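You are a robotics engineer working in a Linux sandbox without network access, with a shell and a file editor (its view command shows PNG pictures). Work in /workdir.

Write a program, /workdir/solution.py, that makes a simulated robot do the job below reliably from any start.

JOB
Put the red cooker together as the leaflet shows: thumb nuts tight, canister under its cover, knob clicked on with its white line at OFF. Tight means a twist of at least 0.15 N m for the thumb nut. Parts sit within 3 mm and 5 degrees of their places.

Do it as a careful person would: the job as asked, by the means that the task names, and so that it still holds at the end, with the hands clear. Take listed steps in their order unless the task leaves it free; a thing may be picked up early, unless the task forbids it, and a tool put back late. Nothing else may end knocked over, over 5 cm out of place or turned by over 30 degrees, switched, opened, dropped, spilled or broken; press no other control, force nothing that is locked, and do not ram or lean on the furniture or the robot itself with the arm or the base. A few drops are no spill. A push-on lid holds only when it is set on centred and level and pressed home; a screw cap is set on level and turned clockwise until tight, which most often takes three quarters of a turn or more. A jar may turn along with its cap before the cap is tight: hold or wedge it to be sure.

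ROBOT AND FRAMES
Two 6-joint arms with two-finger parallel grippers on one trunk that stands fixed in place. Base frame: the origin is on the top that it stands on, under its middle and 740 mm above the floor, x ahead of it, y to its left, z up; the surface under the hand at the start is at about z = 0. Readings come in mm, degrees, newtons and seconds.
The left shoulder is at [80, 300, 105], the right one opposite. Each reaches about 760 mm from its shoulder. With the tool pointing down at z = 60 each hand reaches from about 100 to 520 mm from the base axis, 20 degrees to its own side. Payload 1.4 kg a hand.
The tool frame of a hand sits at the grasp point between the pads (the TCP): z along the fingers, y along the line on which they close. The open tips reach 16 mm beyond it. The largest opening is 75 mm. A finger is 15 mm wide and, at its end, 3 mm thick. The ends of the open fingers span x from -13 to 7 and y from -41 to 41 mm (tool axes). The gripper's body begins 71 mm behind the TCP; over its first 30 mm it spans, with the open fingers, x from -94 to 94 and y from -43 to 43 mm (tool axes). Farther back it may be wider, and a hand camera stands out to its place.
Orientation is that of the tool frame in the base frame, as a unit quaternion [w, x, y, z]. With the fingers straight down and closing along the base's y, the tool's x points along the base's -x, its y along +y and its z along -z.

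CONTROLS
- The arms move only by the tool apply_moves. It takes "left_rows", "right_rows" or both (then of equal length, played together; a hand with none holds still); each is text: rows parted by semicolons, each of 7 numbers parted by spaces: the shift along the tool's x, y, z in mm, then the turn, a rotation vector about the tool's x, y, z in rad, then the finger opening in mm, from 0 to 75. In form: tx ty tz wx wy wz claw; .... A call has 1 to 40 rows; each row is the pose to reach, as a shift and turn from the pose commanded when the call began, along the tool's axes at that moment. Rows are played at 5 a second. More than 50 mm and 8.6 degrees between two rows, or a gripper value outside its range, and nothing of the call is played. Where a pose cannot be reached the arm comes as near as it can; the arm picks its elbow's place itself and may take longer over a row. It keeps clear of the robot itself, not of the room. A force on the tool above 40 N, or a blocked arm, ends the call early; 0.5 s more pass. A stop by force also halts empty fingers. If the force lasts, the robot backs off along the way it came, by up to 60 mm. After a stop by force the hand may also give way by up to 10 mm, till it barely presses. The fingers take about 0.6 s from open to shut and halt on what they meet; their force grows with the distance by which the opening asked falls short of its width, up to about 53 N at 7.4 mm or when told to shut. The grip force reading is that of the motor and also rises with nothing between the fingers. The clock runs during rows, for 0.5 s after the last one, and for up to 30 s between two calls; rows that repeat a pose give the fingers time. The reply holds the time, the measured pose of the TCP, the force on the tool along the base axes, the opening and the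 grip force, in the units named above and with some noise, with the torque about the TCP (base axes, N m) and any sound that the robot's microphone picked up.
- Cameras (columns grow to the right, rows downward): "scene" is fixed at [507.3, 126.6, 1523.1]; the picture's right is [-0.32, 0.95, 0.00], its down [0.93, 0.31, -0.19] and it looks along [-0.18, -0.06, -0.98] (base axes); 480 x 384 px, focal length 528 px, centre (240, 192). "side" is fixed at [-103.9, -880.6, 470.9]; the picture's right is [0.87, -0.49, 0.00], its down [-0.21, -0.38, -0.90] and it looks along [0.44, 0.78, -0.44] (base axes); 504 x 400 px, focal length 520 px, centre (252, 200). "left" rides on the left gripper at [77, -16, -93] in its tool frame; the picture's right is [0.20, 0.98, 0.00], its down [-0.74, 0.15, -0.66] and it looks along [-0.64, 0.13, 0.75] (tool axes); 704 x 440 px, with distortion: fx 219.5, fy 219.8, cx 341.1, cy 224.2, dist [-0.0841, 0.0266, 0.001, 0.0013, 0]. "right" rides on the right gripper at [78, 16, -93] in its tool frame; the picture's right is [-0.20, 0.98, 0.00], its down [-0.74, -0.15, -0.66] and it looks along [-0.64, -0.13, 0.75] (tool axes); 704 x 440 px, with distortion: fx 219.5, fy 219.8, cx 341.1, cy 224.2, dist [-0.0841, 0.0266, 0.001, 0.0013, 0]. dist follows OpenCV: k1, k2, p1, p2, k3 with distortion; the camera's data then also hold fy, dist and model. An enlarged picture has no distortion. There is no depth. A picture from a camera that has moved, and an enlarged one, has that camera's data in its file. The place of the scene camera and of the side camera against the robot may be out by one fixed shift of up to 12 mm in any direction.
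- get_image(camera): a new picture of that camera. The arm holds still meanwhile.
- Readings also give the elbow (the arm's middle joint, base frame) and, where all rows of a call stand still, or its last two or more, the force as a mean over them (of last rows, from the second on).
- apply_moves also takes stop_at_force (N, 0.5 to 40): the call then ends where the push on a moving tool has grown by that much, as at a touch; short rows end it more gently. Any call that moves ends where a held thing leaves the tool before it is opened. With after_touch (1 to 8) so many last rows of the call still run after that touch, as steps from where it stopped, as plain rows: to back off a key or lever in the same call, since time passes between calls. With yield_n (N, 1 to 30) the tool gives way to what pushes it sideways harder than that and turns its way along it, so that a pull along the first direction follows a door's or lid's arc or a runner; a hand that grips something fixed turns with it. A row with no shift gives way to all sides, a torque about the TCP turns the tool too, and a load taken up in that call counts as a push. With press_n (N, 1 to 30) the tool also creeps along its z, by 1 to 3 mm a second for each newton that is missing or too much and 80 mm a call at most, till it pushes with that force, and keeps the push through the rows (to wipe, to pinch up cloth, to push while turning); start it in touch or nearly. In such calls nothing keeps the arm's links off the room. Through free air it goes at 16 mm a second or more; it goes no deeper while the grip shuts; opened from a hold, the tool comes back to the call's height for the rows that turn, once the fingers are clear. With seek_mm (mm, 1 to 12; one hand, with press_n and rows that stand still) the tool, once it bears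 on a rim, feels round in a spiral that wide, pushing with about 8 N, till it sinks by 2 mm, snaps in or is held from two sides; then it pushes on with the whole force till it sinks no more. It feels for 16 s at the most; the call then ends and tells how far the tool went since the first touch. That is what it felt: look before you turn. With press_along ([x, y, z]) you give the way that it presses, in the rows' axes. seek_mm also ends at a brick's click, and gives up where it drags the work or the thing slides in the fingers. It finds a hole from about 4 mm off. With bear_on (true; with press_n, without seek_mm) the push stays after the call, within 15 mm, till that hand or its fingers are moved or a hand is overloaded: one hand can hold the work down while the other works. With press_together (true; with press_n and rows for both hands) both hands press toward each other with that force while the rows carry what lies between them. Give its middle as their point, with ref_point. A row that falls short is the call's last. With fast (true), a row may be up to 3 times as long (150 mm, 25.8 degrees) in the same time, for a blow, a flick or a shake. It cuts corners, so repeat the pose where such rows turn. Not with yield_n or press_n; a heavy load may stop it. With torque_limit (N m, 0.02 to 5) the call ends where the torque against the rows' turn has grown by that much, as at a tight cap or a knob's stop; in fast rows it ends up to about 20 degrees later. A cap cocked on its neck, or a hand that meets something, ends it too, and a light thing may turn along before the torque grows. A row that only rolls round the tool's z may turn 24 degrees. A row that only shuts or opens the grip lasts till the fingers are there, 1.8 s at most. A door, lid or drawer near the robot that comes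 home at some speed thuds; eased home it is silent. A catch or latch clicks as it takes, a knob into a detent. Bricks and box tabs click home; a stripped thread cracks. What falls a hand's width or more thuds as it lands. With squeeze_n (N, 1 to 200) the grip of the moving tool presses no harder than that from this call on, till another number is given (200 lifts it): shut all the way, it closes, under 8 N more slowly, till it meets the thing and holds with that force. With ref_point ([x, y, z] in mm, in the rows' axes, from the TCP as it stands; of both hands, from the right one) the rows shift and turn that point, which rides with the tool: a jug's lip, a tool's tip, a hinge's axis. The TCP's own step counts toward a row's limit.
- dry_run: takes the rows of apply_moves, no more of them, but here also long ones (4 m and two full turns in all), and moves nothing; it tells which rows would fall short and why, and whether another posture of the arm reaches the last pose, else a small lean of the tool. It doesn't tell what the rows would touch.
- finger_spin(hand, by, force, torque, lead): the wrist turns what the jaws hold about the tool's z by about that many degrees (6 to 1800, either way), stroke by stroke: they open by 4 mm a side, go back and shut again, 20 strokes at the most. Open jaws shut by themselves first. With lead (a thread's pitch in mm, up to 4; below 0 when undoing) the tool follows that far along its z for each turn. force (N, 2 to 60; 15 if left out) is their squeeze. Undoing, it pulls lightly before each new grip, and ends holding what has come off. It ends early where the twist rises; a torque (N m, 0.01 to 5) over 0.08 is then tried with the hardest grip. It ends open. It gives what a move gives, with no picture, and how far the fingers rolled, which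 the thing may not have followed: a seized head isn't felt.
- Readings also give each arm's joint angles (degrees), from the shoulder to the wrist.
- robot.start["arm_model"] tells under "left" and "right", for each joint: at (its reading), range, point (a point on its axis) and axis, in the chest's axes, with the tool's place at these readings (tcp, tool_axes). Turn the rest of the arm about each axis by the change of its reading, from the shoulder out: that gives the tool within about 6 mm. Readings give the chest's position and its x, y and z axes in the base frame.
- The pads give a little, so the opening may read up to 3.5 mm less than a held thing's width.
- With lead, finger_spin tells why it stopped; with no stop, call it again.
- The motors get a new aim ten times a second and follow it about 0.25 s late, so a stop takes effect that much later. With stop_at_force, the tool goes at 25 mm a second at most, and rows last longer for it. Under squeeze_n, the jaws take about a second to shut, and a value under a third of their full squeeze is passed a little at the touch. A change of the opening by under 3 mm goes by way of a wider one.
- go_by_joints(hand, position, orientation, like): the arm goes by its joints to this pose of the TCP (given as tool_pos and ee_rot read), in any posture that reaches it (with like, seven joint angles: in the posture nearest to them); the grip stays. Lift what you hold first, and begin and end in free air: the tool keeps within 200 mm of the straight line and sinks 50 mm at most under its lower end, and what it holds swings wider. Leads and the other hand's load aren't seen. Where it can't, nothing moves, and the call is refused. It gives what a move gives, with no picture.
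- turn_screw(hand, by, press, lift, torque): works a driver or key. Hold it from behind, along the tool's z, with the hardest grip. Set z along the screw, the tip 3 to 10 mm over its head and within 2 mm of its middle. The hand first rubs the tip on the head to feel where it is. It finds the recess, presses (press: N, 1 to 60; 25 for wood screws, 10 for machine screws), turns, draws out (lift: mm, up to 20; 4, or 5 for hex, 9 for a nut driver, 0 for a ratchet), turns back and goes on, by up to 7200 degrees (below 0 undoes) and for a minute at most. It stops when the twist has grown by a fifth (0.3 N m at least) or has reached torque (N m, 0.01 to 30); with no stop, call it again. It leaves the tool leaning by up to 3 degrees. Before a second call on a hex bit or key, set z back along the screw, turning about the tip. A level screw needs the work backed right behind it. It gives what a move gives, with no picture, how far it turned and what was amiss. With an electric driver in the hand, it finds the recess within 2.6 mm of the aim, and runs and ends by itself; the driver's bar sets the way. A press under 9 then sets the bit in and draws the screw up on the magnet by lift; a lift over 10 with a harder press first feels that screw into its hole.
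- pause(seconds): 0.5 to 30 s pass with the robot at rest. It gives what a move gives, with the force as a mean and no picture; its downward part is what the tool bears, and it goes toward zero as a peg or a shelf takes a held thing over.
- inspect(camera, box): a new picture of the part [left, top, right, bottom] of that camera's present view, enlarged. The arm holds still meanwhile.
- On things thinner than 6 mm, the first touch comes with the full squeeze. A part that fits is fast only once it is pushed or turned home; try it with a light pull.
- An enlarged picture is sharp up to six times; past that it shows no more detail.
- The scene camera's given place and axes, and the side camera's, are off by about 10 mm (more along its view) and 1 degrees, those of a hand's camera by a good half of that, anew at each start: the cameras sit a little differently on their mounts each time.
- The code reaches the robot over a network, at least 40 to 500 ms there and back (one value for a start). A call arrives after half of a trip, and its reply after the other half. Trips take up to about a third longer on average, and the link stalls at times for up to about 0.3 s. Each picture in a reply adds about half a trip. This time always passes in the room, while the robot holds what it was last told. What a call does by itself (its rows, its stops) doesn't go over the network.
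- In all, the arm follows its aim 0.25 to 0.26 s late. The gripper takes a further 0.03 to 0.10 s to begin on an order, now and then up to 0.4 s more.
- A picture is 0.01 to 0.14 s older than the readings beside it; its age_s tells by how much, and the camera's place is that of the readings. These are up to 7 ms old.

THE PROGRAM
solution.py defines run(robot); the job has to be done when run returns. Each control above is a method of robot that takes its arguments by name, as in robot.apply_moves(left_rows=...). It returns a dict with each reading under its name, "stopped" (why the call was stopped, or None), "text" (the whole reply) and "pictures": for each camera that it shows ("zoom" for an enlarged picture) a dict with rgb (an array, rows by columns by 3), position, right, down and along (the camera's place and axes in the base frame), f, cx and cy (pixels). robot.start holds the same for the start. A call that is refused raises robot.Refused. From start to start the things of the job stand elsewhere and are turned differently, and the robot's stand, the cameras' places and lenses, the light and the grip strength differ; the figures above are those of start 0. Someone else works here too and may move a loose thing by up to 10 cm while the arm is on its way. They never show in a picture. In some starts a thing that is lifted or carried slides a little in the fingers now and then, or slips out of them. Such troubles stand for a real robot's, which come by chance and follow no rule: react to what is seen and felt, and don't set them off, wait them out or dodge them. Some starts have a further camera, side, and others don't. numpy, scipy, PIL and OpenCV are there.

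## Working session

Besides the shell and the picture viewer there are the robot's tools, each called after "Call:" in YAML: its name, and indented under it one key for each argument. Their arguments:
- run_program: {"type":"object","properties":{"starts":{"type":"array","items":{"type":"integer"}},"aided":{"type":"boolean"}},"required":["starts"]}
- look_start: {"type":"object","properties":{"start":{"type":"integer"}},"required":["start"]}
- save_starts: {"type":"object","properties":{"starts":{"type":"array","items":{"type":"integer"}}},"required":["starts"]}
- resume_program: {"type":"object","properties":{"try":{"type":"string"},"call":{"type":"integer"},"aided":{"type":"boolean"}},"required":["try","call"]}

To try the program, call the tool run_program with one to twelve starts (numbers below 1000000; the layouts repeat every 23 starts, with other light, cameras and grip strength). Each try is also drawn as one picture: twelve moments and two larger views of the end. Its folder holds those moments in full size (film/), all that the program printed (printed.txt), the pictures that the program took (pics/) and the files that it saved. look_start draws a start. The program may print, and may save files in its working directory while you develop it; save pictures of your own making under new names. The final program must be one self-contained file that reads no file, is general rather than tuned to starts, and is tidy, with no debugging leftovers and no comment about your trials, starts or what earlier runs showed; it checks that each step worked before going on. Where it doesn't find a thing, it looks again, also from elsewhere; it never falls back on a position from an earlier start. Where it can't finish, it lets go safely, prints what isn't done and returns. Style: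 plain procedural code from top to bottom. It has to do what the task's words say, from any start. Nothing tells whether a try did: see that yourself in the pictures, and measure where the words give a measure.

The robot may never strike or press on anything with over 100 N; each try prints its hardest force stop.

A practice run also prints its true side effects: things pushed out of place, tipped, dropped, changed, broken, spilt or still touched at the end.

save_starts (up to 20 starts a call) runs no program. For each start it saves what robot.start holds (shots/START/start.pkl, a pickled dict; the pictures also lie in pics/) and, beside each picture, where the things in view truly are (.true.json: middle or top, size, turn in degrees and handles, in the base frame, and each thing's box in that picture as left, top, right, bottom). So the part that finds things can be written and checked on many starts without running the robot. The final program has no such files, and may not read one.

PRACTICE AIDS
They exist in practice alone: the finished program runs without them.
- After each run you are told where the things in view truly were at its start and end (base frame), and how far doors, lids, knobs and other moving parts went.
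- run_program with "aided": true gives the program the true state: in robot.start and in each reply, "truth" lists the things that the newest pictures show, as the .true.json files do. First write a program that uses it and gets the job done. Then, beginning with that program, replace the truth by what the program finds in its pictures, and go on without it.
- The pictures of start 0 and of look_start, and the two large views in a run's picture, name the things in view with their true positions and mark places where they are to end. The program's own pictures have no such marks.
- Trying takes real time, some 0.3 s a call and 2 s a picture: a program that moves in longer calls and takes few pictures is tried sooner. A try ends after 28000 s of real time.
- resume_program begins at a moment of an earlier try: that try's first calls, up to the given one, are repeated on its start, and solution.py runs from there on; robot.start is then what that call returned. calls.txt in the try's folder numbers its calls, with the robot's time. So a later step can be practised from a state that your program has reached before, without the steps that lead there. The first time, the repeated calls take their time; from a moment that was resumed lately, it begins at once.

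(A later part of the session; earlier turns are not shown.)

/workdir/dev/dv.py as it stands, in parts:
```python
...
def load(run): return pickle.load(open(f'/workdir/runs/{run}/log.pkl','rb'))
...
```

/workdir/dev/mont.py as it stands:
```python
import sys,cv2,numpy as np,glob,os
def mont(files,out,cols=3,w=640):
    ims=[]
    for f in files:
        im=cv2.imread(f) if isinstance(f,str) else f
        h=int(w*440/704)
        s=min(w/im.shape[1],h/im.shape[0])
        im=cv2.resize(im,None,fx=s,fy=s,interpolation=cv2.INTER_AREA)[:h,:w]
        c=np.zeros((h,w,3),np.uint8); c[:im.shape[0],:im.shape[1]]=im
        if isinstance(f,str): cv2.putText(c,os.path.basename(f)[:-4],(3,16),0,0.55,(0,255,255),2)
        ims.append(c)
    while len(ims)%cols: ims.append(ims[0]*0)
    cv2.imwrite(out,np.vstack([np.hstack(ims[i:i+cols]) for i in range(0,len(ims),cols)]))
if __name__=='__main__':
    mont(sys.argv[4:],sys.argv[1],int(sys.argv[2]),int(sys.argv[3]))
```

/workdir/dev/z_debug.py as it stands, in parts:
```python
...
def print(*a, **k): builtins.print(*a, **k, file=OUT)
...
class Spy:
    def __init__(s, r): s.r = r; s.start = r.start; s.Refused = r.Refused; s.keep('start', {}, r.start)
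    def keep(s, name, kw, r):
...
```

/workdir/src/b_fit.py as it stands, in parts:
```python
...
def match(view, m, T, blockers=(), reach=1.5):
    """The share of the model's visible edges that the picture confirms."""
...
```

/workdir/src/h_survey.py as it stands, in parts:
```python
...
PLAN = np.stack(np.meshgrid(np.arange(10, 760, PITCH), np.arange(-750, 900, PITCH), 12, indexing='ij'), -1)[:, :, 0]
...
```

```bash
cd /workdir/dev && grep -E "^\[(679|680|681|682|683|684|685)\]" ../runs/020_start0/dev.txt | cut -c1-170; grep -E "^\[(589|590|591|592)\]" ../runs/020_start20/dev.txt | cut -c1-170;  python3 ov.py 3 640 '020_start0:681p,683p,685p' '020_start1:677p,714p,716p' '020_start20:591p,593p,593'
```

```text
[681]   look_at 0.74 d [-18.88  -3.91  18.09] a [-18.69 -10.42 178.09] sd [2.86 0.31 1.32]
[681]   look_at 0.63 d [-6.2   2.03  3.22] a [-1.38 -0.09 -0.86] sd [1.42 0.28 1.07]
[681] PLAN pot prong right cost 4.7 from [ 256.02 -238.7    21.43] tilt 14 to [392.82 148.7   63.  ] seated True lean 40 w 5.8 t=2356 cpu=318
[683]   look_at 0.70 d [ 28.16  -4.21 -18.29] a [-1.59 -7.85 -0.3 ] sd [3.78 0.32 2.02]
[683]   look_at 0.30 d [-1.28 -2.19 -2.  ] a [ 0.15 -0.07  0.96] sd [3.12 0.71 2.82]
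[683] PLAN pot prong right cost 4.9 from [ 284.19 -242.91    3.14] tilt 9 to [392.82 148.7   63.  ] seated True lean 40 w 5.8 t=2362 cpu=319
[685]   look_at 0.76 d [-9.1   6.76  2.79] a [   7.07   11.98 -178.93] sd [1.39 0.23 0.71]
[685]   look_at 0.76 d [-0.32 -0.18  0.18] a [ 0.55  0.14 -0.06] sd [1.08 0.2  0.6 ]
[685] PLAN pot prong right cost 0.8 from [ 274.6  -236.04    6.11] tilt 1 to [385.6   16.89  63.  ] seated True lean 15 w 5.8 t=2369 cpu=321
[591]   look_at 0.70 d [-4.53  7.33 -7.64] a [ 2.06 18.52  0.5 ] sd [3.36 0.26 1.9 ]
[591]   look_at 0.53 d [ 0.45  0.92 -0.03] a [ 1.47 -0.01 -0.38] sd [1.34 0.29 1.56]
[591] PLAN pot prong left cost 0.1 from [379.36 113.33  63.  ] tilt 0 to [445.45 179.24  63.  ] seated True lean 10 w 5.8 t=1926 cpu=192
```

View /workdir/tmp/a.png

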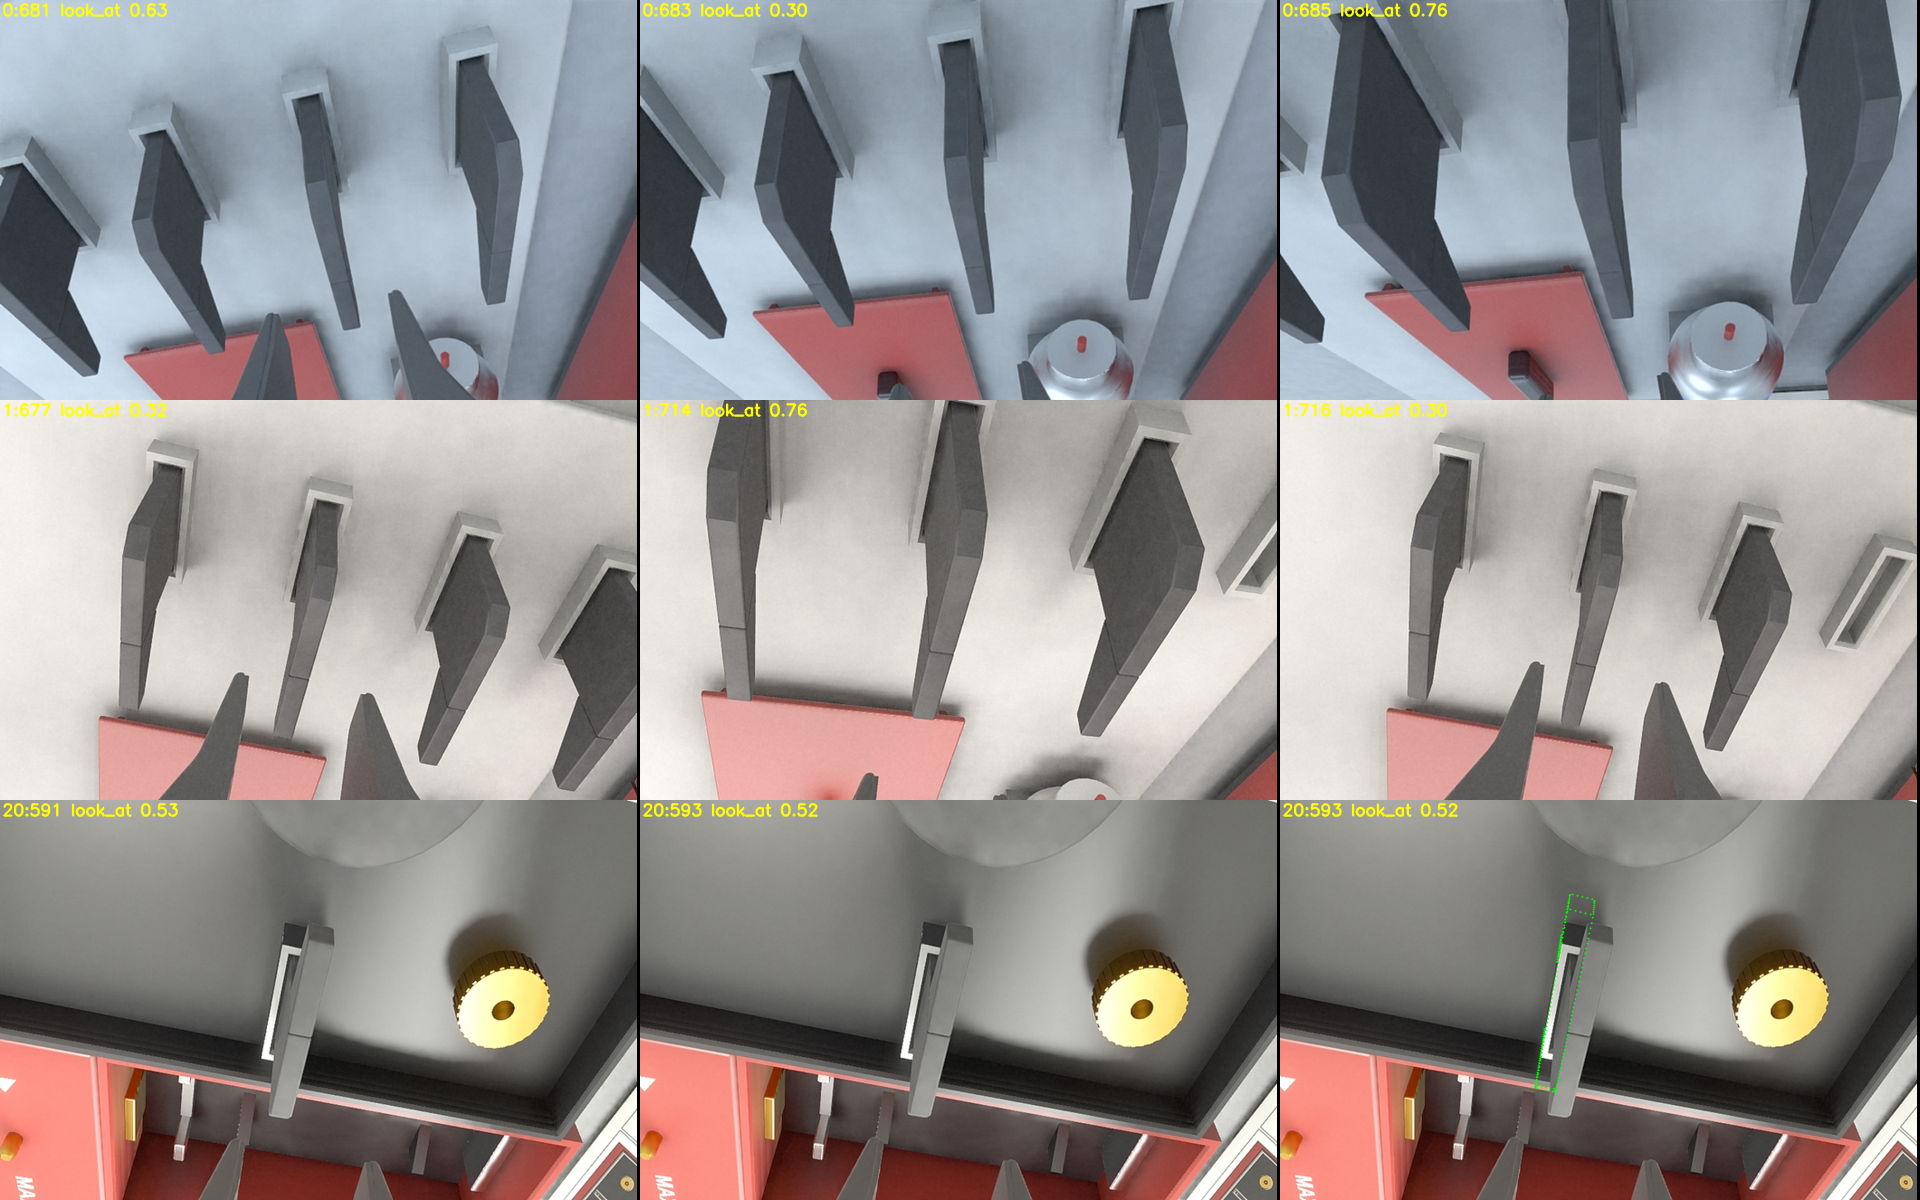

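```bash
cd /workdir && cat > dev/sm.sh <<'EOF'
#!/bin/bash
# sm.sh run starts... : short story of each try
r=$1; shift
for s in "$@"; do echo "== $s"; grep -E "SETBACK|PLAN|END|Error|REFUSED|!!|Not fitted|put together" /workdir/runs/${r}_start$s/dev.txt | grep -v "def __init" | sed -E 's/\.[0-9]+( |\])/\1/g; s/ +/ /g; s/seated //; s/ t=[0-9]+ cpu=[0-9]+$//; s/PLAN (drip|thumb|burner|flame|pot|control|gas|canister) //' | cut -c1-130 | awk '{k=$0; sub(/^[^ ]* /,"",k); if(k!=p) print; p=k}'; done
EOF
chmod +x dev/sm.sh; dev/sm.sh 020 2 3 5 7 8 12
```

```text
== 2
[285] pan left cost 1 from [395 437 8] tilt 0 to [343 69 60. ] True lean 5 w 2
[320] nut right cost 0 from [ 324 -341 4] tilt 0 to [408 10 63. ] True lean 15 w 26
[325] SETBACK the thumb nut is not where it was
[528] nut right cost 0 from [ 298 -262 4] tilt 0 to [408 10 63. ] True lean 15 w 26
[643] SETBACK no hand can bring the thumb nut to its place
AssertionError: too many setbacks
[1608] END
== 3
[109] pan left cost 1 from [434 418. 27] tilt 0 to [223 31 60. ] True lean 0 w 2
[112] pan left cost 1 from [427 419 6] tilt 1 to [223 31 60. ] True lean 0 w 2
[124] !! apply_moves stopped in row 15 (left hand): the held thing left the tool; the commanded pose is now the measured one stopp
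[124] SETBACK the left arm was held up
[152] pan left cost 1 from [457 271 21] tilt 0 to [223 31 60. ] True lean 0 w 2
[155] pan left cost 1 from [451 271 7] tilt 1 to [223 31 60. ] True lean 0 w 2
[168] SETBACK the cooker is not where it was
[205] pan left cost 1 from [460 273 19] tilt 0 to [223 31 60. ] True lean 0 w 2
[208] pan left cost 1 from [454 272 5 ] tilt 1 to [223 31 60. ] True lean 0 w 2
[222] SETBACK the cooker is not where it was
[262] pan left cost 1 from [460 272 19] tilt 0 to [223 31 60. ] True lean 5 w 2
[265] pan left cost 1 from [455 272 5] tilt 1 to [223 31 60. ] True lean 5 w 2
[297] nut right cost 0 from [ 428 -513 4] tilt 0 to [163 -35 63. ] True lean 5 w 26
[300] nut right cost 0 from [ 418 -506 -3] tilt 0 to [163 -35 63. ] True lean 5 w 26
[411] nut right cost 1 from [ 593 -454 5 ] tilt 0 to [276 99 63. ] True lean 30 w 26
[527] base left cost 0 from [264 490 11] tilt 0 to [222 32 63. ] True lean 10 w 56
[530] base left cost 1 from [260 487 7] tilt 19 to [222 32 63. ] True lean 30 w 56
[569] ring left cost 0 from [238 383 7] tilt 0 to [223 29 81. ] True lean 10 w 58
[599] cap left cost 0 from [210 291 4] tilt 0 to [222 29 86 ] True lean 5 w 58
[627] prong right cost 0 from [ 270 -228 4] tilt 0 to [225 -36 63. ] True lean 5 w 5
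[630] prong right cost 0 from [ 268 -276 4] tilt 0 to [225 -36 63. ] True lean 5 w 5
[632] prong right cost 0 from [ 267 -325. 4 ] tilt 0 to [225 -36 63. ] True lean 5 w 5
[634] prong right cost 0 from [ 276 -278 0] tilt 9 to [286 34 63. ] True lean 15 w 5
[636] prong right cost 1 from [ 278 -288 -1] tilt 19 to [286 34 63. ] True lean 15 w 5
[649] SETBACK the pot prong does not lie in the fingers as it should
[689] prong right cost 0 from [ 280 -198 4] tilt 0 to [225 -36 63. ] True lean 5 w 5
[692] prong right cost 0 from [ 275 -246 5] tilt 0 to [225 -36 63. ] True lean 5 w 5
[694] prong right cost 0 from [ 279 -247 0] tilt 9 to [286 34 63. ] True lean 20 w 5
[709] SETBACK the pot prong does not lie in the fingers as it should
[752] prong right cost 0 from [ 168 -174 4] tilt 0 to [226 -35 63. ] True lean 5 w 5
[787] prong left cost 2 from [226 -35 63. ] tilt 0 to [155 25 63. ] True lean 20 w 5
[821] prong right cost 0 from [ 278 -205 4] tilt 0 to [225 -35 63. ] True lean 5 w 5
[824] prong right cost 0 from [ 283 -207 0] tilt 9 to [215 95 63. ] True lean 20 w 5
[844] !! apply_moves None right hand out of reach, approached as far as the arm can: row 11 (row 11: joint 4 at its end (1 is at t
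[844] SETBACK the right arm was held up
[903] prong right cost 0 from [ 335 -285 4] tilt 0 to [228 -32 63. ] True lean 5 w 5
[934] prong left cost 0 from [227 -35 63. ] tilt 0 to [288 35 63. ] True lean 15 w 5
[966] prong right cost 0 from [ 269 -357 4] tilt 0 to [224 -35 63. ] True lean 5 w 5
[969] prong left cost 0 from [204 -74 62] tilt 0 to [224 -35 63. ] True lean 15 w 5
[972] prong right cost 0 from [ 264 -355 -2] tilt 17 to [215 95 63. ] True lean 15 w 5
[996] SETBACK the pose is out of reach
AssertionError: too many setbacks
[996] END
== 5
[170] pan left cost 1 from [450 443 20 ] tilt 0 to [316 14 60. ] True lean 25 w 2
[172] pan left cost 1 from [450 447 5] tilt 1 to [316 14 60. ] True lean 25 w 2
[204] nut right cost 0 from [ 353 -494 4] tilt 0 to [263 -55 63. ] True lean 10 w 26
[207] nut right cost 0 from [ 344 -486 -2] tilt 1 to [263 -55 63. ] True lean 10 w 26
[302] nut right cost 0 from [ 538 -470 4] tilt 0 to [367 90 63. ] True lean 20 w 26
[304] nut right cost 0 from [ 529 -464 -1] tilt 0 to [367 90 63. ] True lean 20 w 26
[444] base left cost 0 from [269 486 7] tilt 0 to [315 19 63. ] True lean 10 w 56
[447] base left cost 1 from [268 485 5] tilt 18 to [315 19 63. ] True lean 30 w 56
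[462] !! apply_moves stopped in row 9 (left hand): the held thing left the tool; the commanded pose is now the measured one stoppe
[462] SETBACK the left arm was held up
[543] base left cost 0 from [289 469 7] tilt 0 to [315 19 63. ] True lean 10 w 56
[577] ring left cost 0 from [468 262 6] tilt 0 to [313 14 81. ] True lean 10 w 58
[611] cap left cost 0 from [226 393 6] tilt 0 to [314 16 86 ] True lean 10 w 58
[641] prong right cost 1 from [ 259 -319 4] tilt 0 to [321 -50 63. ] True lean 0 w 5
[644] prong right cost 0 from [ 240 -318 22] tilt 16 to [379 22 63. ] True lean 20 w 5
[646] prong right cost 1 from [ 263 -325 -0] tilt 11 to [379 22 63. ] True lean 20 w 5
[682] SETBACK the pot prong does not sit in its place
[767] prong right cost 0 from [ 260 -280 4] tilt 0 to [321. -49 63. ] True lean 0 w 5
[770] prong right cost 0 from [ 261 -233 4] tilt 0 to [247 8. 63. ] True lean 10 w 5
[772] prong right cost 3 from [ 246 -232 18] tilt 16 to [378 23 63. ] True lean 20 w 5
[774] prong right cost 3 from [ 244 -279 17] tilt 16 to [378 23 63. ] True lean 20 w 5
[776] prong right cost 4 from [ 263 -285 0] tilt 11 to [378 23 63. ] True lean 20 w 5
[896] SETBACK the pot prong does not go into its place
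[963] prong right cost 0 from [ 261 -201 4] tilt 0 to [235 -0 63. ] True lean 5 w 5
[966] prong right cost 0 from [ 260 -248 4] tilt 0 to [235 -0 63. ] True lean 5 w 5
[968] prong right cost 0 from [ 269 -249 -3] tilt 7 to [295 70 63. ] True lean 15 w 5
[970] prong right cost 0 from [ 259 -237 4] tilt 7 to [235 -0 63. ] True lean 5 w 5
[972] prong right cost 1 from [ 267 -246 -2] tilt 6 to [366 9 63. ] True lean 15 w 5
[1084] SETBACK the pot prong is not where it was
[1187] prong right cost 0 from [ 260 -217 4] tilt 0 to [308 -58 63. ] True lean 5 w 5
[1189] prong right cost 0 from [ 268 -217 -3] tilt 7 to [298 72 63. ] True lean 15 w 5
[1191] prong left cost 2 from [464 -27 62] tilt 0 to [308 -58 63. ] True lean 35 w 5
[1194] prong left cost 2 from [457 -40 54] tilt 0 to [308 -58 63. ] True lean 35 w 5
[1196] prong right cost 2 from [438 -36 59] tilt 9 to [369 12 63. ] True lean 15 w 5
[1199] prong left cost 0 from [362 10 50] tilt 0 to [237 2 63. ] True lean 15 w 5
[1202] prong left cost 0 from [346 0 80] tilt 1 to [308 -58 63. ] True lean 25 w 5
[1204] prong right cost 1 from [327 0 94] tilt 18 to [298 72 63. ] True lean 25 w 5
[1207] prong left cost 5 from [321 -4 82] tilt 30 to [308 -58 63. ] True lean 50 w 5
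[1210] prong right cost 2 from [ 258 -224 -4] tilt 19 to [298 72 63. ] True lean 20 w 5
[1213] prong right cost 3 from [329 -0 93] tilt 14 to [369 12 63. ] True lean 20 w 5
[1215] prong left cost 2 from [337 1 75] tilt 11 to [308 -58 63. ] True lean 35 w 5
[1218] prong left cost 0 from [358. 2 69 ] tilt 0 to [237 2 63. ] True lean 20 w 5
Not fitted: pot prong, control knob, gas canister, canister cover.
[1255] END
== 7
[248] pan left cost 1 from [449 626 -4] tilt 0 to [400 273 60. ] True lean 0 w 2
[250] pan left cost 1 from [439 626 8] tilt 1 to [400 273 60. ] True lean 0 w 2
[257] SETBACK the fingers do not get round the drip pan
[427] pan left cost 1 from [449 626 -4 ] tilt 0 to [400 273 60. ] True lean 5 w 2
[430] pan left cost 1 from [440 627 9] tilt 0 to [400 273 60. ] True lean 5 w 2
[463] nut left cost 2 from [ 408 -194 3] tilt 0 to [339 338 63. ] True lean 35 w 26
[578] nut right cost 2 from [ 431 -305 3] tilt 0 to [ 130. -101 4. ] False lean 10 w 26
[602] nut left cost 0 from [ 130 -102 0] tilt 0 to [451 212 63. ] True lean 5 w 26
[704] base left cost 0 from [129 677 3] tilt 0 to [394 274 63. ] True lean 5 w 56
[738] ring left cost 0 from [ 78 541 4] tilt 0 to [393 273 81. ] True lean 10 w 58
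[766] cap left cost 8 from [181 291 3] tilt 0 to [393 274 86 ] True lean -35 w 58
[798] prong left cost 0 from [253 -89 5] tilt 0 to [394 341 63. ] True lean 5 w 5
[800] prong left cost 1 from [254 -70 9] tilt 13 to [459 274 63. ] True lean 30 w 5
[805] SETBACK the pose is out of reach
[948] prong left cost 0 from [257 7 4] tilt 0 to [392 209 63. ] True lean -5 w 5
[950] prong left cost 0 from [255 -40 4] tilt 0 to [392 209 63. ] True lean -5 w 5
[1014] prong left cost 0 from [253 22 9] tilt 13 to [459 271 63. ] True lean 15 w 5
[1016] prong left cost 2 from [249 32 6] tilt 22 to [459 271 63. ] True lean 25 w 5
[1018] prong left cost 1 from [251 33 19] tilt 18 to [459 271 63. ] True lean 25 w 5
[1082] !! apply_moves stopped in row 11 (left hand): the force on the tool passed its limit at 51 N (the readings are from after t
[1082] SETBACK the left arm was held up
[1083] !! pause None stops so far: 1, the hardest at 51 N
[1084] !! apply_moves None stops so far: 1, the hardest at 51 N
[1084] SETBACK there is no room to put the pot prong down
[1085] !! pause None stops so far: 1, the hardest at 51 N
[1086] !! apply_moves None stops so far: 1, the hardest at 51 N
[1086] SETBACK there is no room to put the pot prong down
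[1087] !! pause None stops so far: 1, the hardest at 51 N
[1088] !! apply_moves None stops so far: 1, the hardest at 51 N
[1088] SETBACK there is no room to put the pot prong down
[1089] !! pause None stops so far: 1, the hardest at 51 N
[1090] !! apply_moves None stops so far: 1, the hardest at 51 N
[1090] SETBACK there is no room to put the pot prong down
AssertionError: too many setbacks
[1090] END
== 8
[150] pan left cost 1 from [460 415 0] tilt 0 to [303 19 60. ] True lean 0 w 2
[182] nut right cost 0 from [ 298 -446 3] tilt 0 to [260 -60 63. ] True lean 10 w 26
[280] nut right cost 0 from [ 593 -351 3] tilt 0 to [339 98 63. ] True lean 20 w 26
[407] base left cost 0 from [259 442 5. ] tilt 0 to [302 20 63. ] True lean 10 w 56
[445] ring left cost 0 from [258 327 5] tilt 0 to [302 17 81. ] True lean 5 w 58
[475] cap left cost 0 from [111 453 4] tilt 0 to [302 17 86 ] True lean 5 w 58
[508] prong right cost 0 from [ 276 -329 4] tilt 0 to [238 -3 63. ] True lean 5 w 5
[511] prong right cost 0 from [ 278 -335 0] tilt 10 to [281 79 63. ] True lean 15 w 5
[513] prong right cost 1 from [ 272 -343 0] tilt 19 to [364 36 63. ] True lean 20 w 5
[636] SETBACK the pot prong does not go into its place
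[745] prong right cost 0 from [ 276 -295 5] tilt 0 to [239 -0 63. ] True lean 5 w 5
[748] prong right cost 0 from [ 271 -302 -1] tilt 15 to [282 82 63. ] True lean 20 w 5
[782] SETBACK the pot prong does not sit in its place
[912] prong right cost 0 from [ 272 -215 4 ] tilt 0 to [323 -41 63. ] True lean 10 w 5
[914] prong right cost 0 from [ 274 -262 4] tilt 0 to [240 0 63. ] True lean 5 w 5
[916] prong right cost 4 from [ 279 -268 -0] tilt 7 to [366 41 63. ] True lean 30 w 5
[918] prong right cost 0 from [ 271 -256 5] tilt 8 to [240 0 63. ] True lean 5 w 5
[920] prong right cost 0 from [133 -48 -1] tilt 0 to [240 0 63. ] True lean 5 w 5
[922] prong right cost 1 from [ 279. -262 1] tilt 0 to [323 -41 63. ] True lean -5 w 5
[924] prong right cost 1 from [ 271 -270 -2] tilt 16 to [282 83 63. ] True lean 20 w 5
[926] prong right cost 1 from [ 278 -219 -0] tilt 6 to [282 83 63. ] True lean 20 w 5
[1054] SETBACK the pot prong does not go into its place
[1178] prong right cost 0 from [ 274 -270 3] tilt 0 to [239 1 63. ] True lean 5 w 5
[1180] prong right cost 0 from [ 410 -413 3] tilt 0 to [239 1 63. ] True lean 5 w 5
[1182] prong left cost 0 from [220 -68 62 ] tilt 0 to [239 1 63. ] True lean 5 w 5
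[1185] prong right cost 1 from [ 411 -416 0] tilt 9 to [364 41 63. ] True lean 20 w 5
[1300] SETBACK the pot prong does not sit in its place
[1430] prong left cost 0 from [220 -68 62] tilt 0 to [279 81 63. ] True lean 10 w 5
[1433] prong right cost 0 from [214 -45 62] tilt 10 to [236 -1 63. ] True lean 5 w 5
[1436] prong right cost 0 from [213 -54 79 ] tilt 9 to [236 -1 63. ] True lean 5 w 5
[1438] prong right cost 0 from [225 -65. 45] tilt 12 to [236 -1 63. ] True lean 10 w 5
[1440] prong left cost 0 from [227 -77 54] tilt 14 to [279 81 63. ] True lean 5 w 5
[1443] prong right cost 1 from [222 -54 63] tilt 21 to [236 -1 63. ] True lean 10 w 5
[1446] prong left cost 1 from [223 -67 61] tilt 21 to [279 81 63. ] True lean 20 w 5
[1449] prong right cost 1 from [218 -54 66] tilt 19 to [236 -1 63. ] True lean 5 w 5
[1452] prong right cost 0 from [134 -48 -1] tilt 0 to [236 -1 63. ] True lean 5 w 5
Not fitted: pot prong, control knob, gas canister, canister cover.
[1461] END
== 12
[115] pan left cost 1 from [447 437 5] tilt 0 to [391 73 60. ] True lean 0 w 2
[146] nut right cost 0 from [ 407 -458 3] tilt 0 to [449 10 63. ] True lean 20 w 26
[280] nut right cost 11 from [ 492 -422 16] tilt 90 to [328 135 63. ] True lean 60 w 26
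[312] SETBACK the thumb nut is not where it was
[352] nut left cost 0 from [338 145 63] tilt 0 to [334 136 63. ] True lean 10 w 26
[368] SETBACK the cooker is not where it was
[396] nut left cost 0 from [466 382 3] tilt 0 to [373 266 63. ] True lean 5 w 26
[401] SETBACK the thumb nut is not where it was
[423] nut left cost 0 from [400 456 3] tilt 0 to [373 266 63. ] True lean 10 w 26
[528] base left cost 0 from [165 204 3] tilt 0 to [406 191 63. ] True lean 0 w 56
[561] ring left cost 0 from [203 451 3] tilt 0 to [407 189 81. ] True lean 10 w 58
[593] cap left cost 0 from [199 65 2] tilt 0 to [408 190 86 ] True lean -5 w 58
[626] SETBACK the burner cap does not sit in its place
[763] SETBACK no burner cap is to be seen
AssertionError: too many setbacks
[1031] END
```

```bash
cd /workdir && grep -h END runs/020_*/dev.txt | tr '\n' ' '; cat > dev/rg.sh <<'EOF'
#!/bin/bash
# rg.sh run_start from to [pattern]
awk -v a=$2 -v b=$3 'match($0,/\[[0-9]+\] /){n=substr($0,RSTART+1,RLENGTH-3)+0} n>=a && n<=b' /workdir/runs/$1/dev.txt | grep -E "${4:-.}" | sed -E 's/ sd \[.*//; s/(\.[0-9])[0-9]([] ])/\1\2/2g; s/ +/ /g; s/\[ /[/g; s/ \]/]/g' | cut -c1-${W:-170}
EOF
chmod +x dev/rg.sh; dev/rg.sh 020_start6 591 700
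```

```text
[735] END t=2514 cpu=359 [764] END t=2490 cpu=324 [1031] END t=2485 cpu=320 [60] END t=1035 cpu=219 [1608] END t=3040 cpu=493 [643] END t=2046 cpu=229 [996] END t=3399 cpu=524 [1255] END t=4130 cpu=883 [779] END t=2424 cpu=268 [1090] END t=3474 cpu=743 [1461] END t=4642 cpu=1186 [398] END t=1570 cpu=284 [591] look_at 0.73 d [0.2 1.2 -2.9] a [-0.5 -4.4 -0.1]
[591] look_at 0.77 d [-0.3 -0.4 1.6] a [0.3 -0.2 -0.0]
[591] off_seat [0.32 -1.1 0.2] [0.0 0.3 -1.2 0.1 -0.2 -0.1] [([362.0, 87.0, 97.0], 86.0, 0)]
[591] TRUE [([365.0, 40.0, 42.0], -87.0, 0, {}), ([362.0, 87.0, 97.0], 86.0, 0, {})]
[591] PLAN pot prong right cost 0.7 from [268.59 -178.7 3.4] tilt 0 to [296.5 81.9 63.] seated True lean 20 w 5.8 t=1966 cpu=176
[594] look_at 0.74 d [5.2 2.3 1.2] a [0.2 0.9 0.5]
[594] look_at 0.74 d [-0.9 0.1 0.6] a [0.1 0.2 -0.1]
[598] look_at 0.76 d [0.9 -0.2 -0.1] a [0.1 0.3 -0.0]
[598] look_at 0.76 d [-0.3 0.0 0.2] a [0.1 0.3 -0.0]
[603] sink left -0.5 [-0.7, 0.2, 2.2] [-0.39 -0.1]
[604] gap 0 -> 5.3 53.9
[606] look_in_hand 0.73 d [-1.8 -0.4 0.6] a [-0.2 -0.9 0.3]
[606] look_in_hand 0.70 d [-0.3 -0.2 0.0] a [-0.3 -0.0 0.4]
[608] look_at_cooker 0.61 d [2.2 3.3 0.8] a [0.0 0.1 0.3]
[609] look_in_hand 0.45 d [-2.0 0.0 1.] a [-0.0 -0.2 -0.4]
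[609] look_in_hand 0.42 d [-0.0 -0.3 0.0] a [-0.4 0.0 0.2]
[609] look_at_seat 0.90 d [0.0 0.0 -0.] a [0. -0. -0.]
[611] look_at_cooker 0.62 d [0.6 -0.6 0.0] a [0.0 -0.0 -0.0]
[612] look_in_hand 0.44 d [-5.1 0.4 -0.9] a [-0.7 -4.2 -0.4]
[612] look_in_hand 0.39 d [-0.1 -0.4 0.0] a [-0.3 0.0 0.2]
[612] look_at_seat 0.91 d [0.0 0. -0.] a [-0. 0. -0.]
[617] swoop [-0.52 -0.3 -0.7 0.1 -0.0 -0.1]
[619] sink left 14.1 [2.0, 4.0, 11.1] [-0.34 -1.5]
[620] look_at_cooker 0.63 d [-0.5 0.3 -0.8] a [0.0 -0.1 -0.0]
[621] look_in_hand 0.54 d [-3.2 0.2 -0.0] a [-0.3 -2.1 -0.2]
[621] look_in_hand 0.53 d [-0.1 -0.5 0.0] a [-0.2 0.0 0.3]
[621] off_seat [1.87 13.2 0.5] [-0.3 1.8 13.0 -0.1 0.4 0.0] [([295.0, 82.0, 103.0], -177.0, 0)]
[625] look_at_cooker 0.62 d [-0.4 0.2 1.0] a [-0.1 0.0 0.0]
[626] look_in_hand 0.46 d [-1.8 0.1 0.6] a [-0.0 -0.4 -0.3]
[626] look_in_hand 0.45 d [-0.1 -0.4 0.0] a [-0.2 0.0 0.2]
[626] look_at_seat 0.87 d [0. 0.1 -0.] a [-0. 0. -0.]
[630] swoop [0.07 -0.1 -0.7 -0.1 -0.0 0.0]
[632] sink left 13.9 [1.1, 4.9, 10.4] [-1.22 -0.8]
[633] look_at_cooker 0.63 d [0.5 -0.0 -0.8] a [0.1 -0.0 -0.0]
[634] look_in_hand 0.50 d [-2.2 0.2 0.8] a [-0.0 -0.5 -0.0]
[634] look_in_hand 0.49 d [-0.1 -0.5 0.1] a [-0.2 0.0 0.3]
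[634] off_seat [1.57 13.0 0.6] [1.3 0.4 12.8 -0.5 0.2 0.1] [([294.0, 83.0, 103.0], -177.0, 0)]
[638] look_at_cooker 0.62 d [0.6 -0.5 0.8] a [-0.0 0.1 -0.0]
[639] look_in_hand 0.48 d [-2.4 0.1 1.1] a [0.0 -0.4 -0.2]
[639] look_in_hand 0.45 d [-0.1 -0.4 0.1] a [-0.2 0.0 0.2]
[639] look_at_seat 0.88 d [0.0 0.0 -0.] a [-0. 0. -0.]
[641] swoop [0.32 0.0 0.0 -0.0 0.1 -0.1]
[643] sink left 13.9 [1.6, 3.6, 13.2] [-1.18 -1.2]
[644] look_at_cooker 0.63 d [-0.3 0.3 -1.1] a [0.1 -0.0 -0.0]
[645] look_in_hand 0.53 d [-4.1 0.4 -0.5] a [-0.5 -3.3 -0.3]
[645] look_in_hand 0.52 d [-0.1 -0.5 0.0] a [-0.2 0.0 0.2]
[645] off_seat [2.49 13.1 0.8] [1.8 1.1 12.9 -0.7 0.3 0.1] [([293.0, 82.0, 103.0], -177.0, 0)]
[650] look_at_cooker 0.62 d [0.4 -0.4 1.8] a [-0.2 0.1 -0.0]
[651] look_in_hand 0.52 d [-1.4 0.1 0.8] a [-0.0 -0.4 -0.2]
[651] look_in_hand 0.51 d [-0.1 -0.4 0.0] a [-0.2 -0.0 0.2]
[651] look_at_seat 0.85 d [0.0 0.0 -0.] a [-0. 0. -0.]
[655] swoop [-0.05 -0.2 -0.0 -0.1 0.0 0.2]
[659] sink left 0.4 [2.6, 6.7, 5.0] [0.38 -0.2]
[660] look_at_cooker 0.63 d [-0.1 0.4 -0.1] a [0.1 -0.0 -0.0]
[661] look_in_hand 0.56 d [2.5 -0.6 2.6] a [1.1 4.1 0.0]
[661] look_in_hand 0.54 d [-0.1 -0.6 0.0] a [-0.1 0.0 0.2]
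[661] off_seat [2.03 -0.7 0.5] [-2. 0.6 -0.9 -0.3 0.3 -0.2] [([297.0, 83.0, 89.0], -177.0, 0)]
[662] gap 19.8 -> 19.5 0.1
[664] look_at_cooker 0.62 d [-0.4 -0.0 -0.8] a [0.1 0.0 0.1]
[665] look_at 0.59 d [1.4 -0.1 -1.2] a [-0.7 0.3 0.1]
[665] look_at 0.59 d [-0.2 0.2 0.1] a [-0.4 0.2 -0.0]
[665] off_seat [1.13 -0.9 0.6] [-1.0 0.2 -1.0 -0.6 0.1 0.0] [([297.0, 83.0, 89.0], -177.0, 0)]
[665] TRUE [([365.0, 40.0, 42.0], -87.0, 0, {}), ([297.0, 83.0, 89.0], -177.0, 0, {}), ([266.0, -224.0, 34.0], 175.0, 0, {}), ([262.0, -271.0, 34.0], 175.0, 0, {}), ([258
[665] PLAN pot prong right cost 0.5 from [264.22 -225.7 3.3] tilt 0 to [368.2 21.9 63.] seated True lean 20 w 5.8 t=2120 cpu=190
[667] look_at 0.78 d [3.6 2.9 1.1] a [-0.1 0.3 0.5]
[667] look_at 0.78 d [-0.3 0.1 0.3] a [-0.0 0.1 -0.0]
[670] look_at 0.78 d [1.3 0.7 -0.4] a [0.1 0.4 0.3]
[670] look_at 0.78 d [-0.5 0.1 0.3] a [0.0 0.2 -0.0]
[674] sink left 0.4 [1.8, 0.8, 1.0] [-0.15 0.2]
[675] gap 0 -> 5.3 53.9
[677] look_in_hand 0.76 d [-2.8 -0.1 1.7] a [0.0 -0.8 0.]
[677] look_in_hand 0.73 d [-0.3 -0.5 0.2] a [-0.1 -0.1 0.3]
[679] look_at_cooker 0.69 d [-2.2 1.6 -0.6] a [-0.1 0.1 0.3]
[680] look_in_hand 0.52 d [-0.4 -2.4 1.9] a [0.2 -0.5 0.2]
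[680] look_in_hand 0.47 d [0.5 -0.1 0.2] a [-0.2 -0.0 0.3]
[680] look_at_seat 0.85 d [-0.3 0.1 0.] a [0. -0. -0.]
[683] look_at_cooker 0.69 d [0.8 -0.1 1.2] a [0.0 0.1 -0.0]
[684] look_in_hand 0.66 d [-0.1 -0.3 0.6] a [-0.0 0.2 -0.3]
[684] look_in_hand 0.66 d [-0.0 -0.0 0.0] a [-0.0 -0. -0.1]
[684] look_at_seat 0.88 d [-0.0 0.0 -0.] a [-0. -0. -0.]
[689] swoop [-0.53 0.1 -0.5 0.0 -0.2 0.0]
[694] sink left 0.8 [4.3, 1.9, 8.8] [0.19 -0.4]
[695] look_at_cooker 0.69 d [0.1 -0.0 -1.6] a [-0.0 -0.2 -0.1]
[696] look_in_hand 0.75 d [0.4 3.4 1.5] a [0.8 3.6 0.1]
[696] look_in_hand 0.74 d [-0.0 0.0 -0.0] a [-0.0 0. 0.0]
[696] off_seat [0.39 0.3 0.5] [0.0 -0.2 0.2 0.3 0.2 0.4] [([366.0, 21.0, 89.0], -87.0, 1)]
[697] gap 19.8 -> 19.5 0.0
[699] look_at_cooker 0.71 d [0.2 -0.7 0.5] a [0.0 0.0 -0.0]
[700] look_at 0.63 d [-0.2 -0.1 0.2] a [-0.1 -0.2 0.4]
[700] look_at 0.63 d [-0.0 0.0 -0.0] a [-0.2 -0.0 0.0]
[700] off_seat [0.17 0.2 0.4] [0.0 -0.2 0.1 -0.0 -0.1 0.4] [([366.0, 22.0, 89.0], -87.0, 0)]
[700] TRUE [([365.0, 40.0, 42.0], -87.0, 0, {}), ([297.0, 83.0, 89.0], -177.0, 0, {}), ([366.0, 22.0, 89.0], -87.0, 0, {}), ([262.0, -271.0, 34.0], 175.0, 0, {}), ([258.0
[700] SETBACK no hand can bring the pot prong to its place
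Setback: no hand can bring the pot prong to its place.
```

```bash
cd /workdir && dev/rg.sh 020_start13 0 60 'adjust|find_fing|SEARCH|get_ready|identify' | cut -c1-230; grep calibrate runs/020_start13/dev.txt | awk 'NR%2==0{printf "%s ",$3} NR%14==0{print ""}'; python3 - <<'EOF'
import pickle
L=pickle.load(open('/workdir/runs/020_start13/log.pkl','rb'))
print([(e[0],e[2]['camera'][0]) for e in L if e[1]=='inspect'])
EOF
```

```text
[6] identify 0.45 d [-7.0 -26.8 24.5] a [0.3 -0.5 -93.6]
[6] SEARCH None cooker 29/y0 | missing []
[9] get_ready 0.60 d [2.9 -1.1 -6.2] a [0.4 -1.0 -0.5]
[11] find_fingers 0.73 d [19.1 4.2 -3.8] a [-0.1 -0.2 0.1]
[13] find_fingers 0.67 d [6.1 18.7 -2.5] a [-0.1 -0.2 0.1]
[34] adjust [392.23 176.6] -94.6 [0. 0. 0. 0. -0. -0. 0. 0. -0.] [0.3 0.4 0.1 0.4 1.2 -3.7 1.7 4. -0.7] [-4.3 0.5 6.0 -0.1 -0.7 0.5]
[34] adjust [390.86 175.0] -94.4 [0. -0. -0. 0. -0. -0. -0. 0. 0.] [0.2 0. 0.1 1. 0.7 -3.9 4.1 3.9 -2.1] [-3.7 0.8 5.5 -0.2 -0.7 0.3]
[34] adjust [390.26 174.1] -94.2 [-0. 0. 0. 0. 0. 0. -0. 0. -0.] [0. -0.1 0.2 1.1 0.6 -4.2 5.3 4.2 -2.] [-3.2 0.9 5.3 -0.2 -0.6 0.1]
[37] find_fingers 0.73 d [28.9 9.4 -9.8] a [0.1 0.1 -0.0]
[39] find_fingers 0.82 d [29.0 -10.2 -8.7] a [0.1 0.1 -0.1]
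[60] adjust [386.84 174.7] -93.9 [-0.1 -0.1 -0.1 -1.9 -0.5 -1.3 -7. -0.8 0.2] [0.3 -0.1 0.2 1.1 0.6 -4.2 4.1 3.3 -2.] [-3.0 1.6 4.4 -0.3 -0.6 -0.1]
[60] adjust [386.83 174.7] -93.9 [-0.1 -0.1 -0.1 -1.9 -0.5 -1.3 -7. -0.8 0.2] [0.3 -0.1 0.2 1.1 0.6 -4.2 4.1 3.3 -2.] [-3.0 1.6 4.4 -0.3 -0.6 -0.1]
[60] adjust [386.83 174.7] -93.9 [-0.1 -0.1 -0.1 -1.9 -0.5 -1.3 -7. -0.8 0.2] [0.3 -0.1 0.2 1.1 0.6 -4.2 4.1 3.3 -2.] [-3.0 1.6 4.4 -0.3 -0.6 -0.1]
[60] adjust [386.83 174.7] -93.9 [-0.1 -0.1 -0.1 -1.9 -0.5 -1.3 -7. -0.8 0.2] [0.3 -0.1 0.2 1.1 0.6 -4.2 4.1 3.3 -2.] [-3.0 1.6 4.4 -0.3 -0.6 -0.1]
[60] adjust [386.83 174.7] -93.9 [-0.1 -0.1 -0.1 -1.9 -0.5 -1.3 -7. -0.8 0.2] [0.3 -0.1 0.2 1.1 0.6 -4.2 4.1 3.3 -2.] [-3.0 1.6 4.4 -0.3 -0.6 -0.1]
[60] adjust [386.83 174.7] -93.9 [-0.1 -0.1 -0.1 -1.9 -0.5 -1.3 -7. -0.8 0.2] [0.3 -0.1 0.2 1.1 0.6 -4.2 4.1 3.3 -2.] [-3.0 1.6 4.4 -0.3 -0.6 -0.1]
[60] adjust [386.83 174.7] -93.9 [-0.1 -0.1 -0.1 -1.9 -0.5 -1.3 -7. -0.8 0.2] [0.3 -0.1 0.2 1.1 0.6 -4.2 4.1 3.3 -2.] [-3.0 1.6 4.4 -0.3 -0.6 -0.1]
0.37 0.51 0.46 0.48 0.52 0.52 0.47 
0.48 0.51 0.46 0.48 0.52 0.52 0.47 
0.48 0.51 0.46 0.48 0.52 0.52 0.47 
0.58 0.54 0.69 0.54 0.60 0.58 0.59 
0.58 0.56 0.69 0.54 0.60 0.58 0.59 
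0.58 0.56 0.69 0.54 0.60 0.57 0.59 
0.58 0.56 0.69 0.54 0.60 0.57 0.59 
0.58 0.56 0.69 0.54 0.60 0.57 0.59 
0.58 0.56 0.69 0.54 0.60 0.57 0.59 
0.58 0.56 0.69 0.54 0.60 0.57 0.59 
[(5, 's'), (6, 's'), (9, 's'), (11, 'r'), (13, 'r'), (16, 'r'), (19, 'r'), (22, 'r'), (25, 'r'), (28, 'r'), (31, 'r'), (34, 'r'), (37, 'l'), (39, 'l'), (42, 'l'), (45, 'l'), (48, 'l'), (51, 'l'), (54, 'l'), (57, 'l'), (60, 'l')]
```

```bash
cd /workdir && for s in 0 1 2 3 5 6 7 8 9 12 20; do echo "== $s"; awk '/PLAN/{exit} /SEARCH/' runs/020_start$s/dev.txt | sed -E "s/SEARCH //; s/'//g; s/(thumb|burner|flame|control|pot) //g" | tail -n +2 | cut -c1-200; done
```

```text
== 0
[115] None pan 9/y-0 cover 14/y-0 canister 12/y-0 nut 6 nut 7 cap 8 knob 5/y-4 prong 6/y-0 prong 6/y-0 base 7 | missing [ring, prong]
[128] None ring 6/t0:10 | missing [prong]
[140] None  | missing [prong]
[152] None  | missing [prong]
[161] left  | missing [prong]
[169] left  | missing [prong]
[173] left prong 504/y94 prong 11/y-0 | missing []
== 1
[120] None pan 4/y-0 cover 4/y0 canister 4/y0 ring 5 nut 5 nut 5 knob 4/y-3 prong 411/y-0 prong 4/y1 prong 4/y1 | missing [cap, prong, base]
[135] None cap 5 | missing [prong, base]
[150] None  | missing [prong, base]
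[169] None  | missing [prong, base]
[187] left  | missing [prong, base]
[203] left prong 10/y1 | missing [base]
[213] left  | missing [base]
[223] left  | missing [base]
[233] left  | missing [base]
[243] left  | missing [base]
[246] right  | missing [base]
[256] right  | missing [base]
[266] right  | missing [base]
[268] right  | missing [base]
[275] right  | missing [base]
[278] right base 7 | missing []
== 2
[125] None pan 5/y-0 cover 17/y0 canister 2/y-0 nut 5 nut 7/t90:90 cap 5 prong 6/y-0 prong 5/y-0 prong 5/y-0 prong 6/y-0 | missing [ring, knob, base]
[138] None knob 6/y-1 | missing [ring, base]
[156] None  | missing [ring, base]
[170] None  | missing [ring, base]
[181] left  | missing [ring, base]
[192] left  | missing [ring, base]
[203] left  | missing [ring, base]
[213] left  | missing [ring, base]
[223] left  | missing [ring, base]
[240] right  | missing [ring, base]
[252] right  | missing [ring, base]
[263] right ring 5 | missing [base]
[265] right  | missing [base]
[275] right  | missing [base]
[285] right  | missing [base]
== 3
[106] None pan 21/y0 cover 16/y-0 canister 32/y0 ring 7 nut 13 nut 13 cap 5 knob 10/y-3 prong 10/y-0 prong 9/y-0 prong 8/y-0 prong 7/y-0 base 5/t0:19 | missing []
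[109] None  | missing []
== 5
[110] None pan 13/y-0 cover 8/y0 canister 14/y-0 ring 4 nut 11 nut 11 cap 2 knob 9/y2 prong 8/y-0 prong 7/y0 base 3/t0:19 | missing [prong]
[122] None  | missing [prong]
[134] None prong 7/y0 | missing [prong]
[145] None  | missing [prong]
[154] left  | missing [prong]
[164] left  | missing [prong]
[170] left prong 13/y-0 | missing []
== 6
[109] None pan 2/y-0 cover 8/y0 canister 15/y-0 nut 5 nut 5 cap 5 knob 4/y-1/t0:20 prong 5/y-1 prong 5/y-1 prong 5/y-1 prong 5/y-1 | missing [ring, base]
[114] None ring 5 base 4 | missing []
== 7
[119] None pan 15/y0 cover 19/y0 canister 9/y0 ring 9 nut 6 nut 6 cap 6 base 9 | missing [knob, prong]
[141] None  | missing [knob, prong]
[163] None  | missing [knob, prong]
[185] None  | missing [knob, prong]
[204] left  | missing [knob, prong]
[219] left  | missing [knob, prong]
[233] left knob 9/y0/t0:16 prong 12/y1 prong 11/y1 prong 10/y1 | missing [prong]
[239] left  | missing [prong]
[244] left  | missing [prong]
[248] left prong 14/y0 | missing []
== 8
[131] None cover 19/y0 canister 9/y0 nut 5 nut 5 cap 6 knob 8/y-10/t0:20 prong 6/y0 prong 6/y-0 prong 6/y-0 | missing [drip pan, ring, prong, base]
[145] None pan 9/y0 ring 6 base 6 | missing [prong]
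[150] None prong 6/y-0 | missing []
== 9
[102] None pan 8/y0 cover 4/y0 canister 7/y1 ring 3/t0:14 nut 6 nut 6 cap 5 knob 5/y1/t0:26 prong 4/y0 prong 4/y0 prong 4/y0 prong 3/y0 base 7 | missing []
[105] None  | missing []
== 12
[110] None pan 6/y-1 cover 22/y0 canister 8/y0 nut 5 cap 6 knob 6/y-1 prong 7/y-0 prong 7/y-0 prong 7/y-0 prong 7/y-0 base 6 | missing [ring, nut]
[115] None ring 7 nut 5/t90:90 | missing []
== 20
[114] None pan 2/y0 cover 22/y0 canister 10/y-0 nut 6 nut 7 cap 5 knob 7/y1 prong 8/y-1 prong 9/y-1 prong 8/y-1 prong 7/y-1 base 5 | missing [ring]
[125] None  | missing [ring]
[129] None ring 7 | missing []
```

```bash
cd /workdir/dev && python3 - <<'EOF'
import pickle
for s in (0,1,2,7):
    L=pickle.load(open(f'/workdir/runs/020_start{s}/log.pkl','rb'))
    print(s,[(e[0],e[2]['camera'][0]) for e in L if e[1]=='inspect' and e[0]<290 and e[2]['box'][2]-e[2]['box'][0]>(470 if e[2]['camera']=='scene' else 660) and e[0]>60])
EOF
```

```text
0 [(88, 's'), (118, 's'), (131, 's'), (143, 's'), (155, 'l'), (163, 'l'), (171, 'l'), (261, 's')]
1 [(88, 's'), (123, 's'), (138, 's'), (153, 's'), (172, 'l'), (189, 'l'), (205, 'l'), (215, 'l'), (225, 'l'), (235, 'l'), (246, 'r'), (248, 'r'), (258, 'r'), (268, 'r'), (270, 'r'), (277, 'r')]
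2 [(88, 's'), (128, 's'), (141, 's'), (159, 's'), (173, 'l'), (183, 'l'), (194, 'l'), (205, 'l'), (215, 'l'), (226, 'r'), (242, 'r'), (254, 'r'), (265, 'r'), (267, 'r'), (277, 'r')]
7 [(88, 's'), (122, 's'), (144, 's'), (166, 's'), (188, 'l'), (206, 'l'), (221, 'l'), (235, 'l'), (241, 'l'), (246, 'l'), (263, 's')]
```

```bash
cd /workdir/dev && python3 ov.py 4 480 '020_start2:88,128,141,159' '020_start7:88,122,144,166' '020_start1:88,123,138,153'
```

```text
(no output)
```

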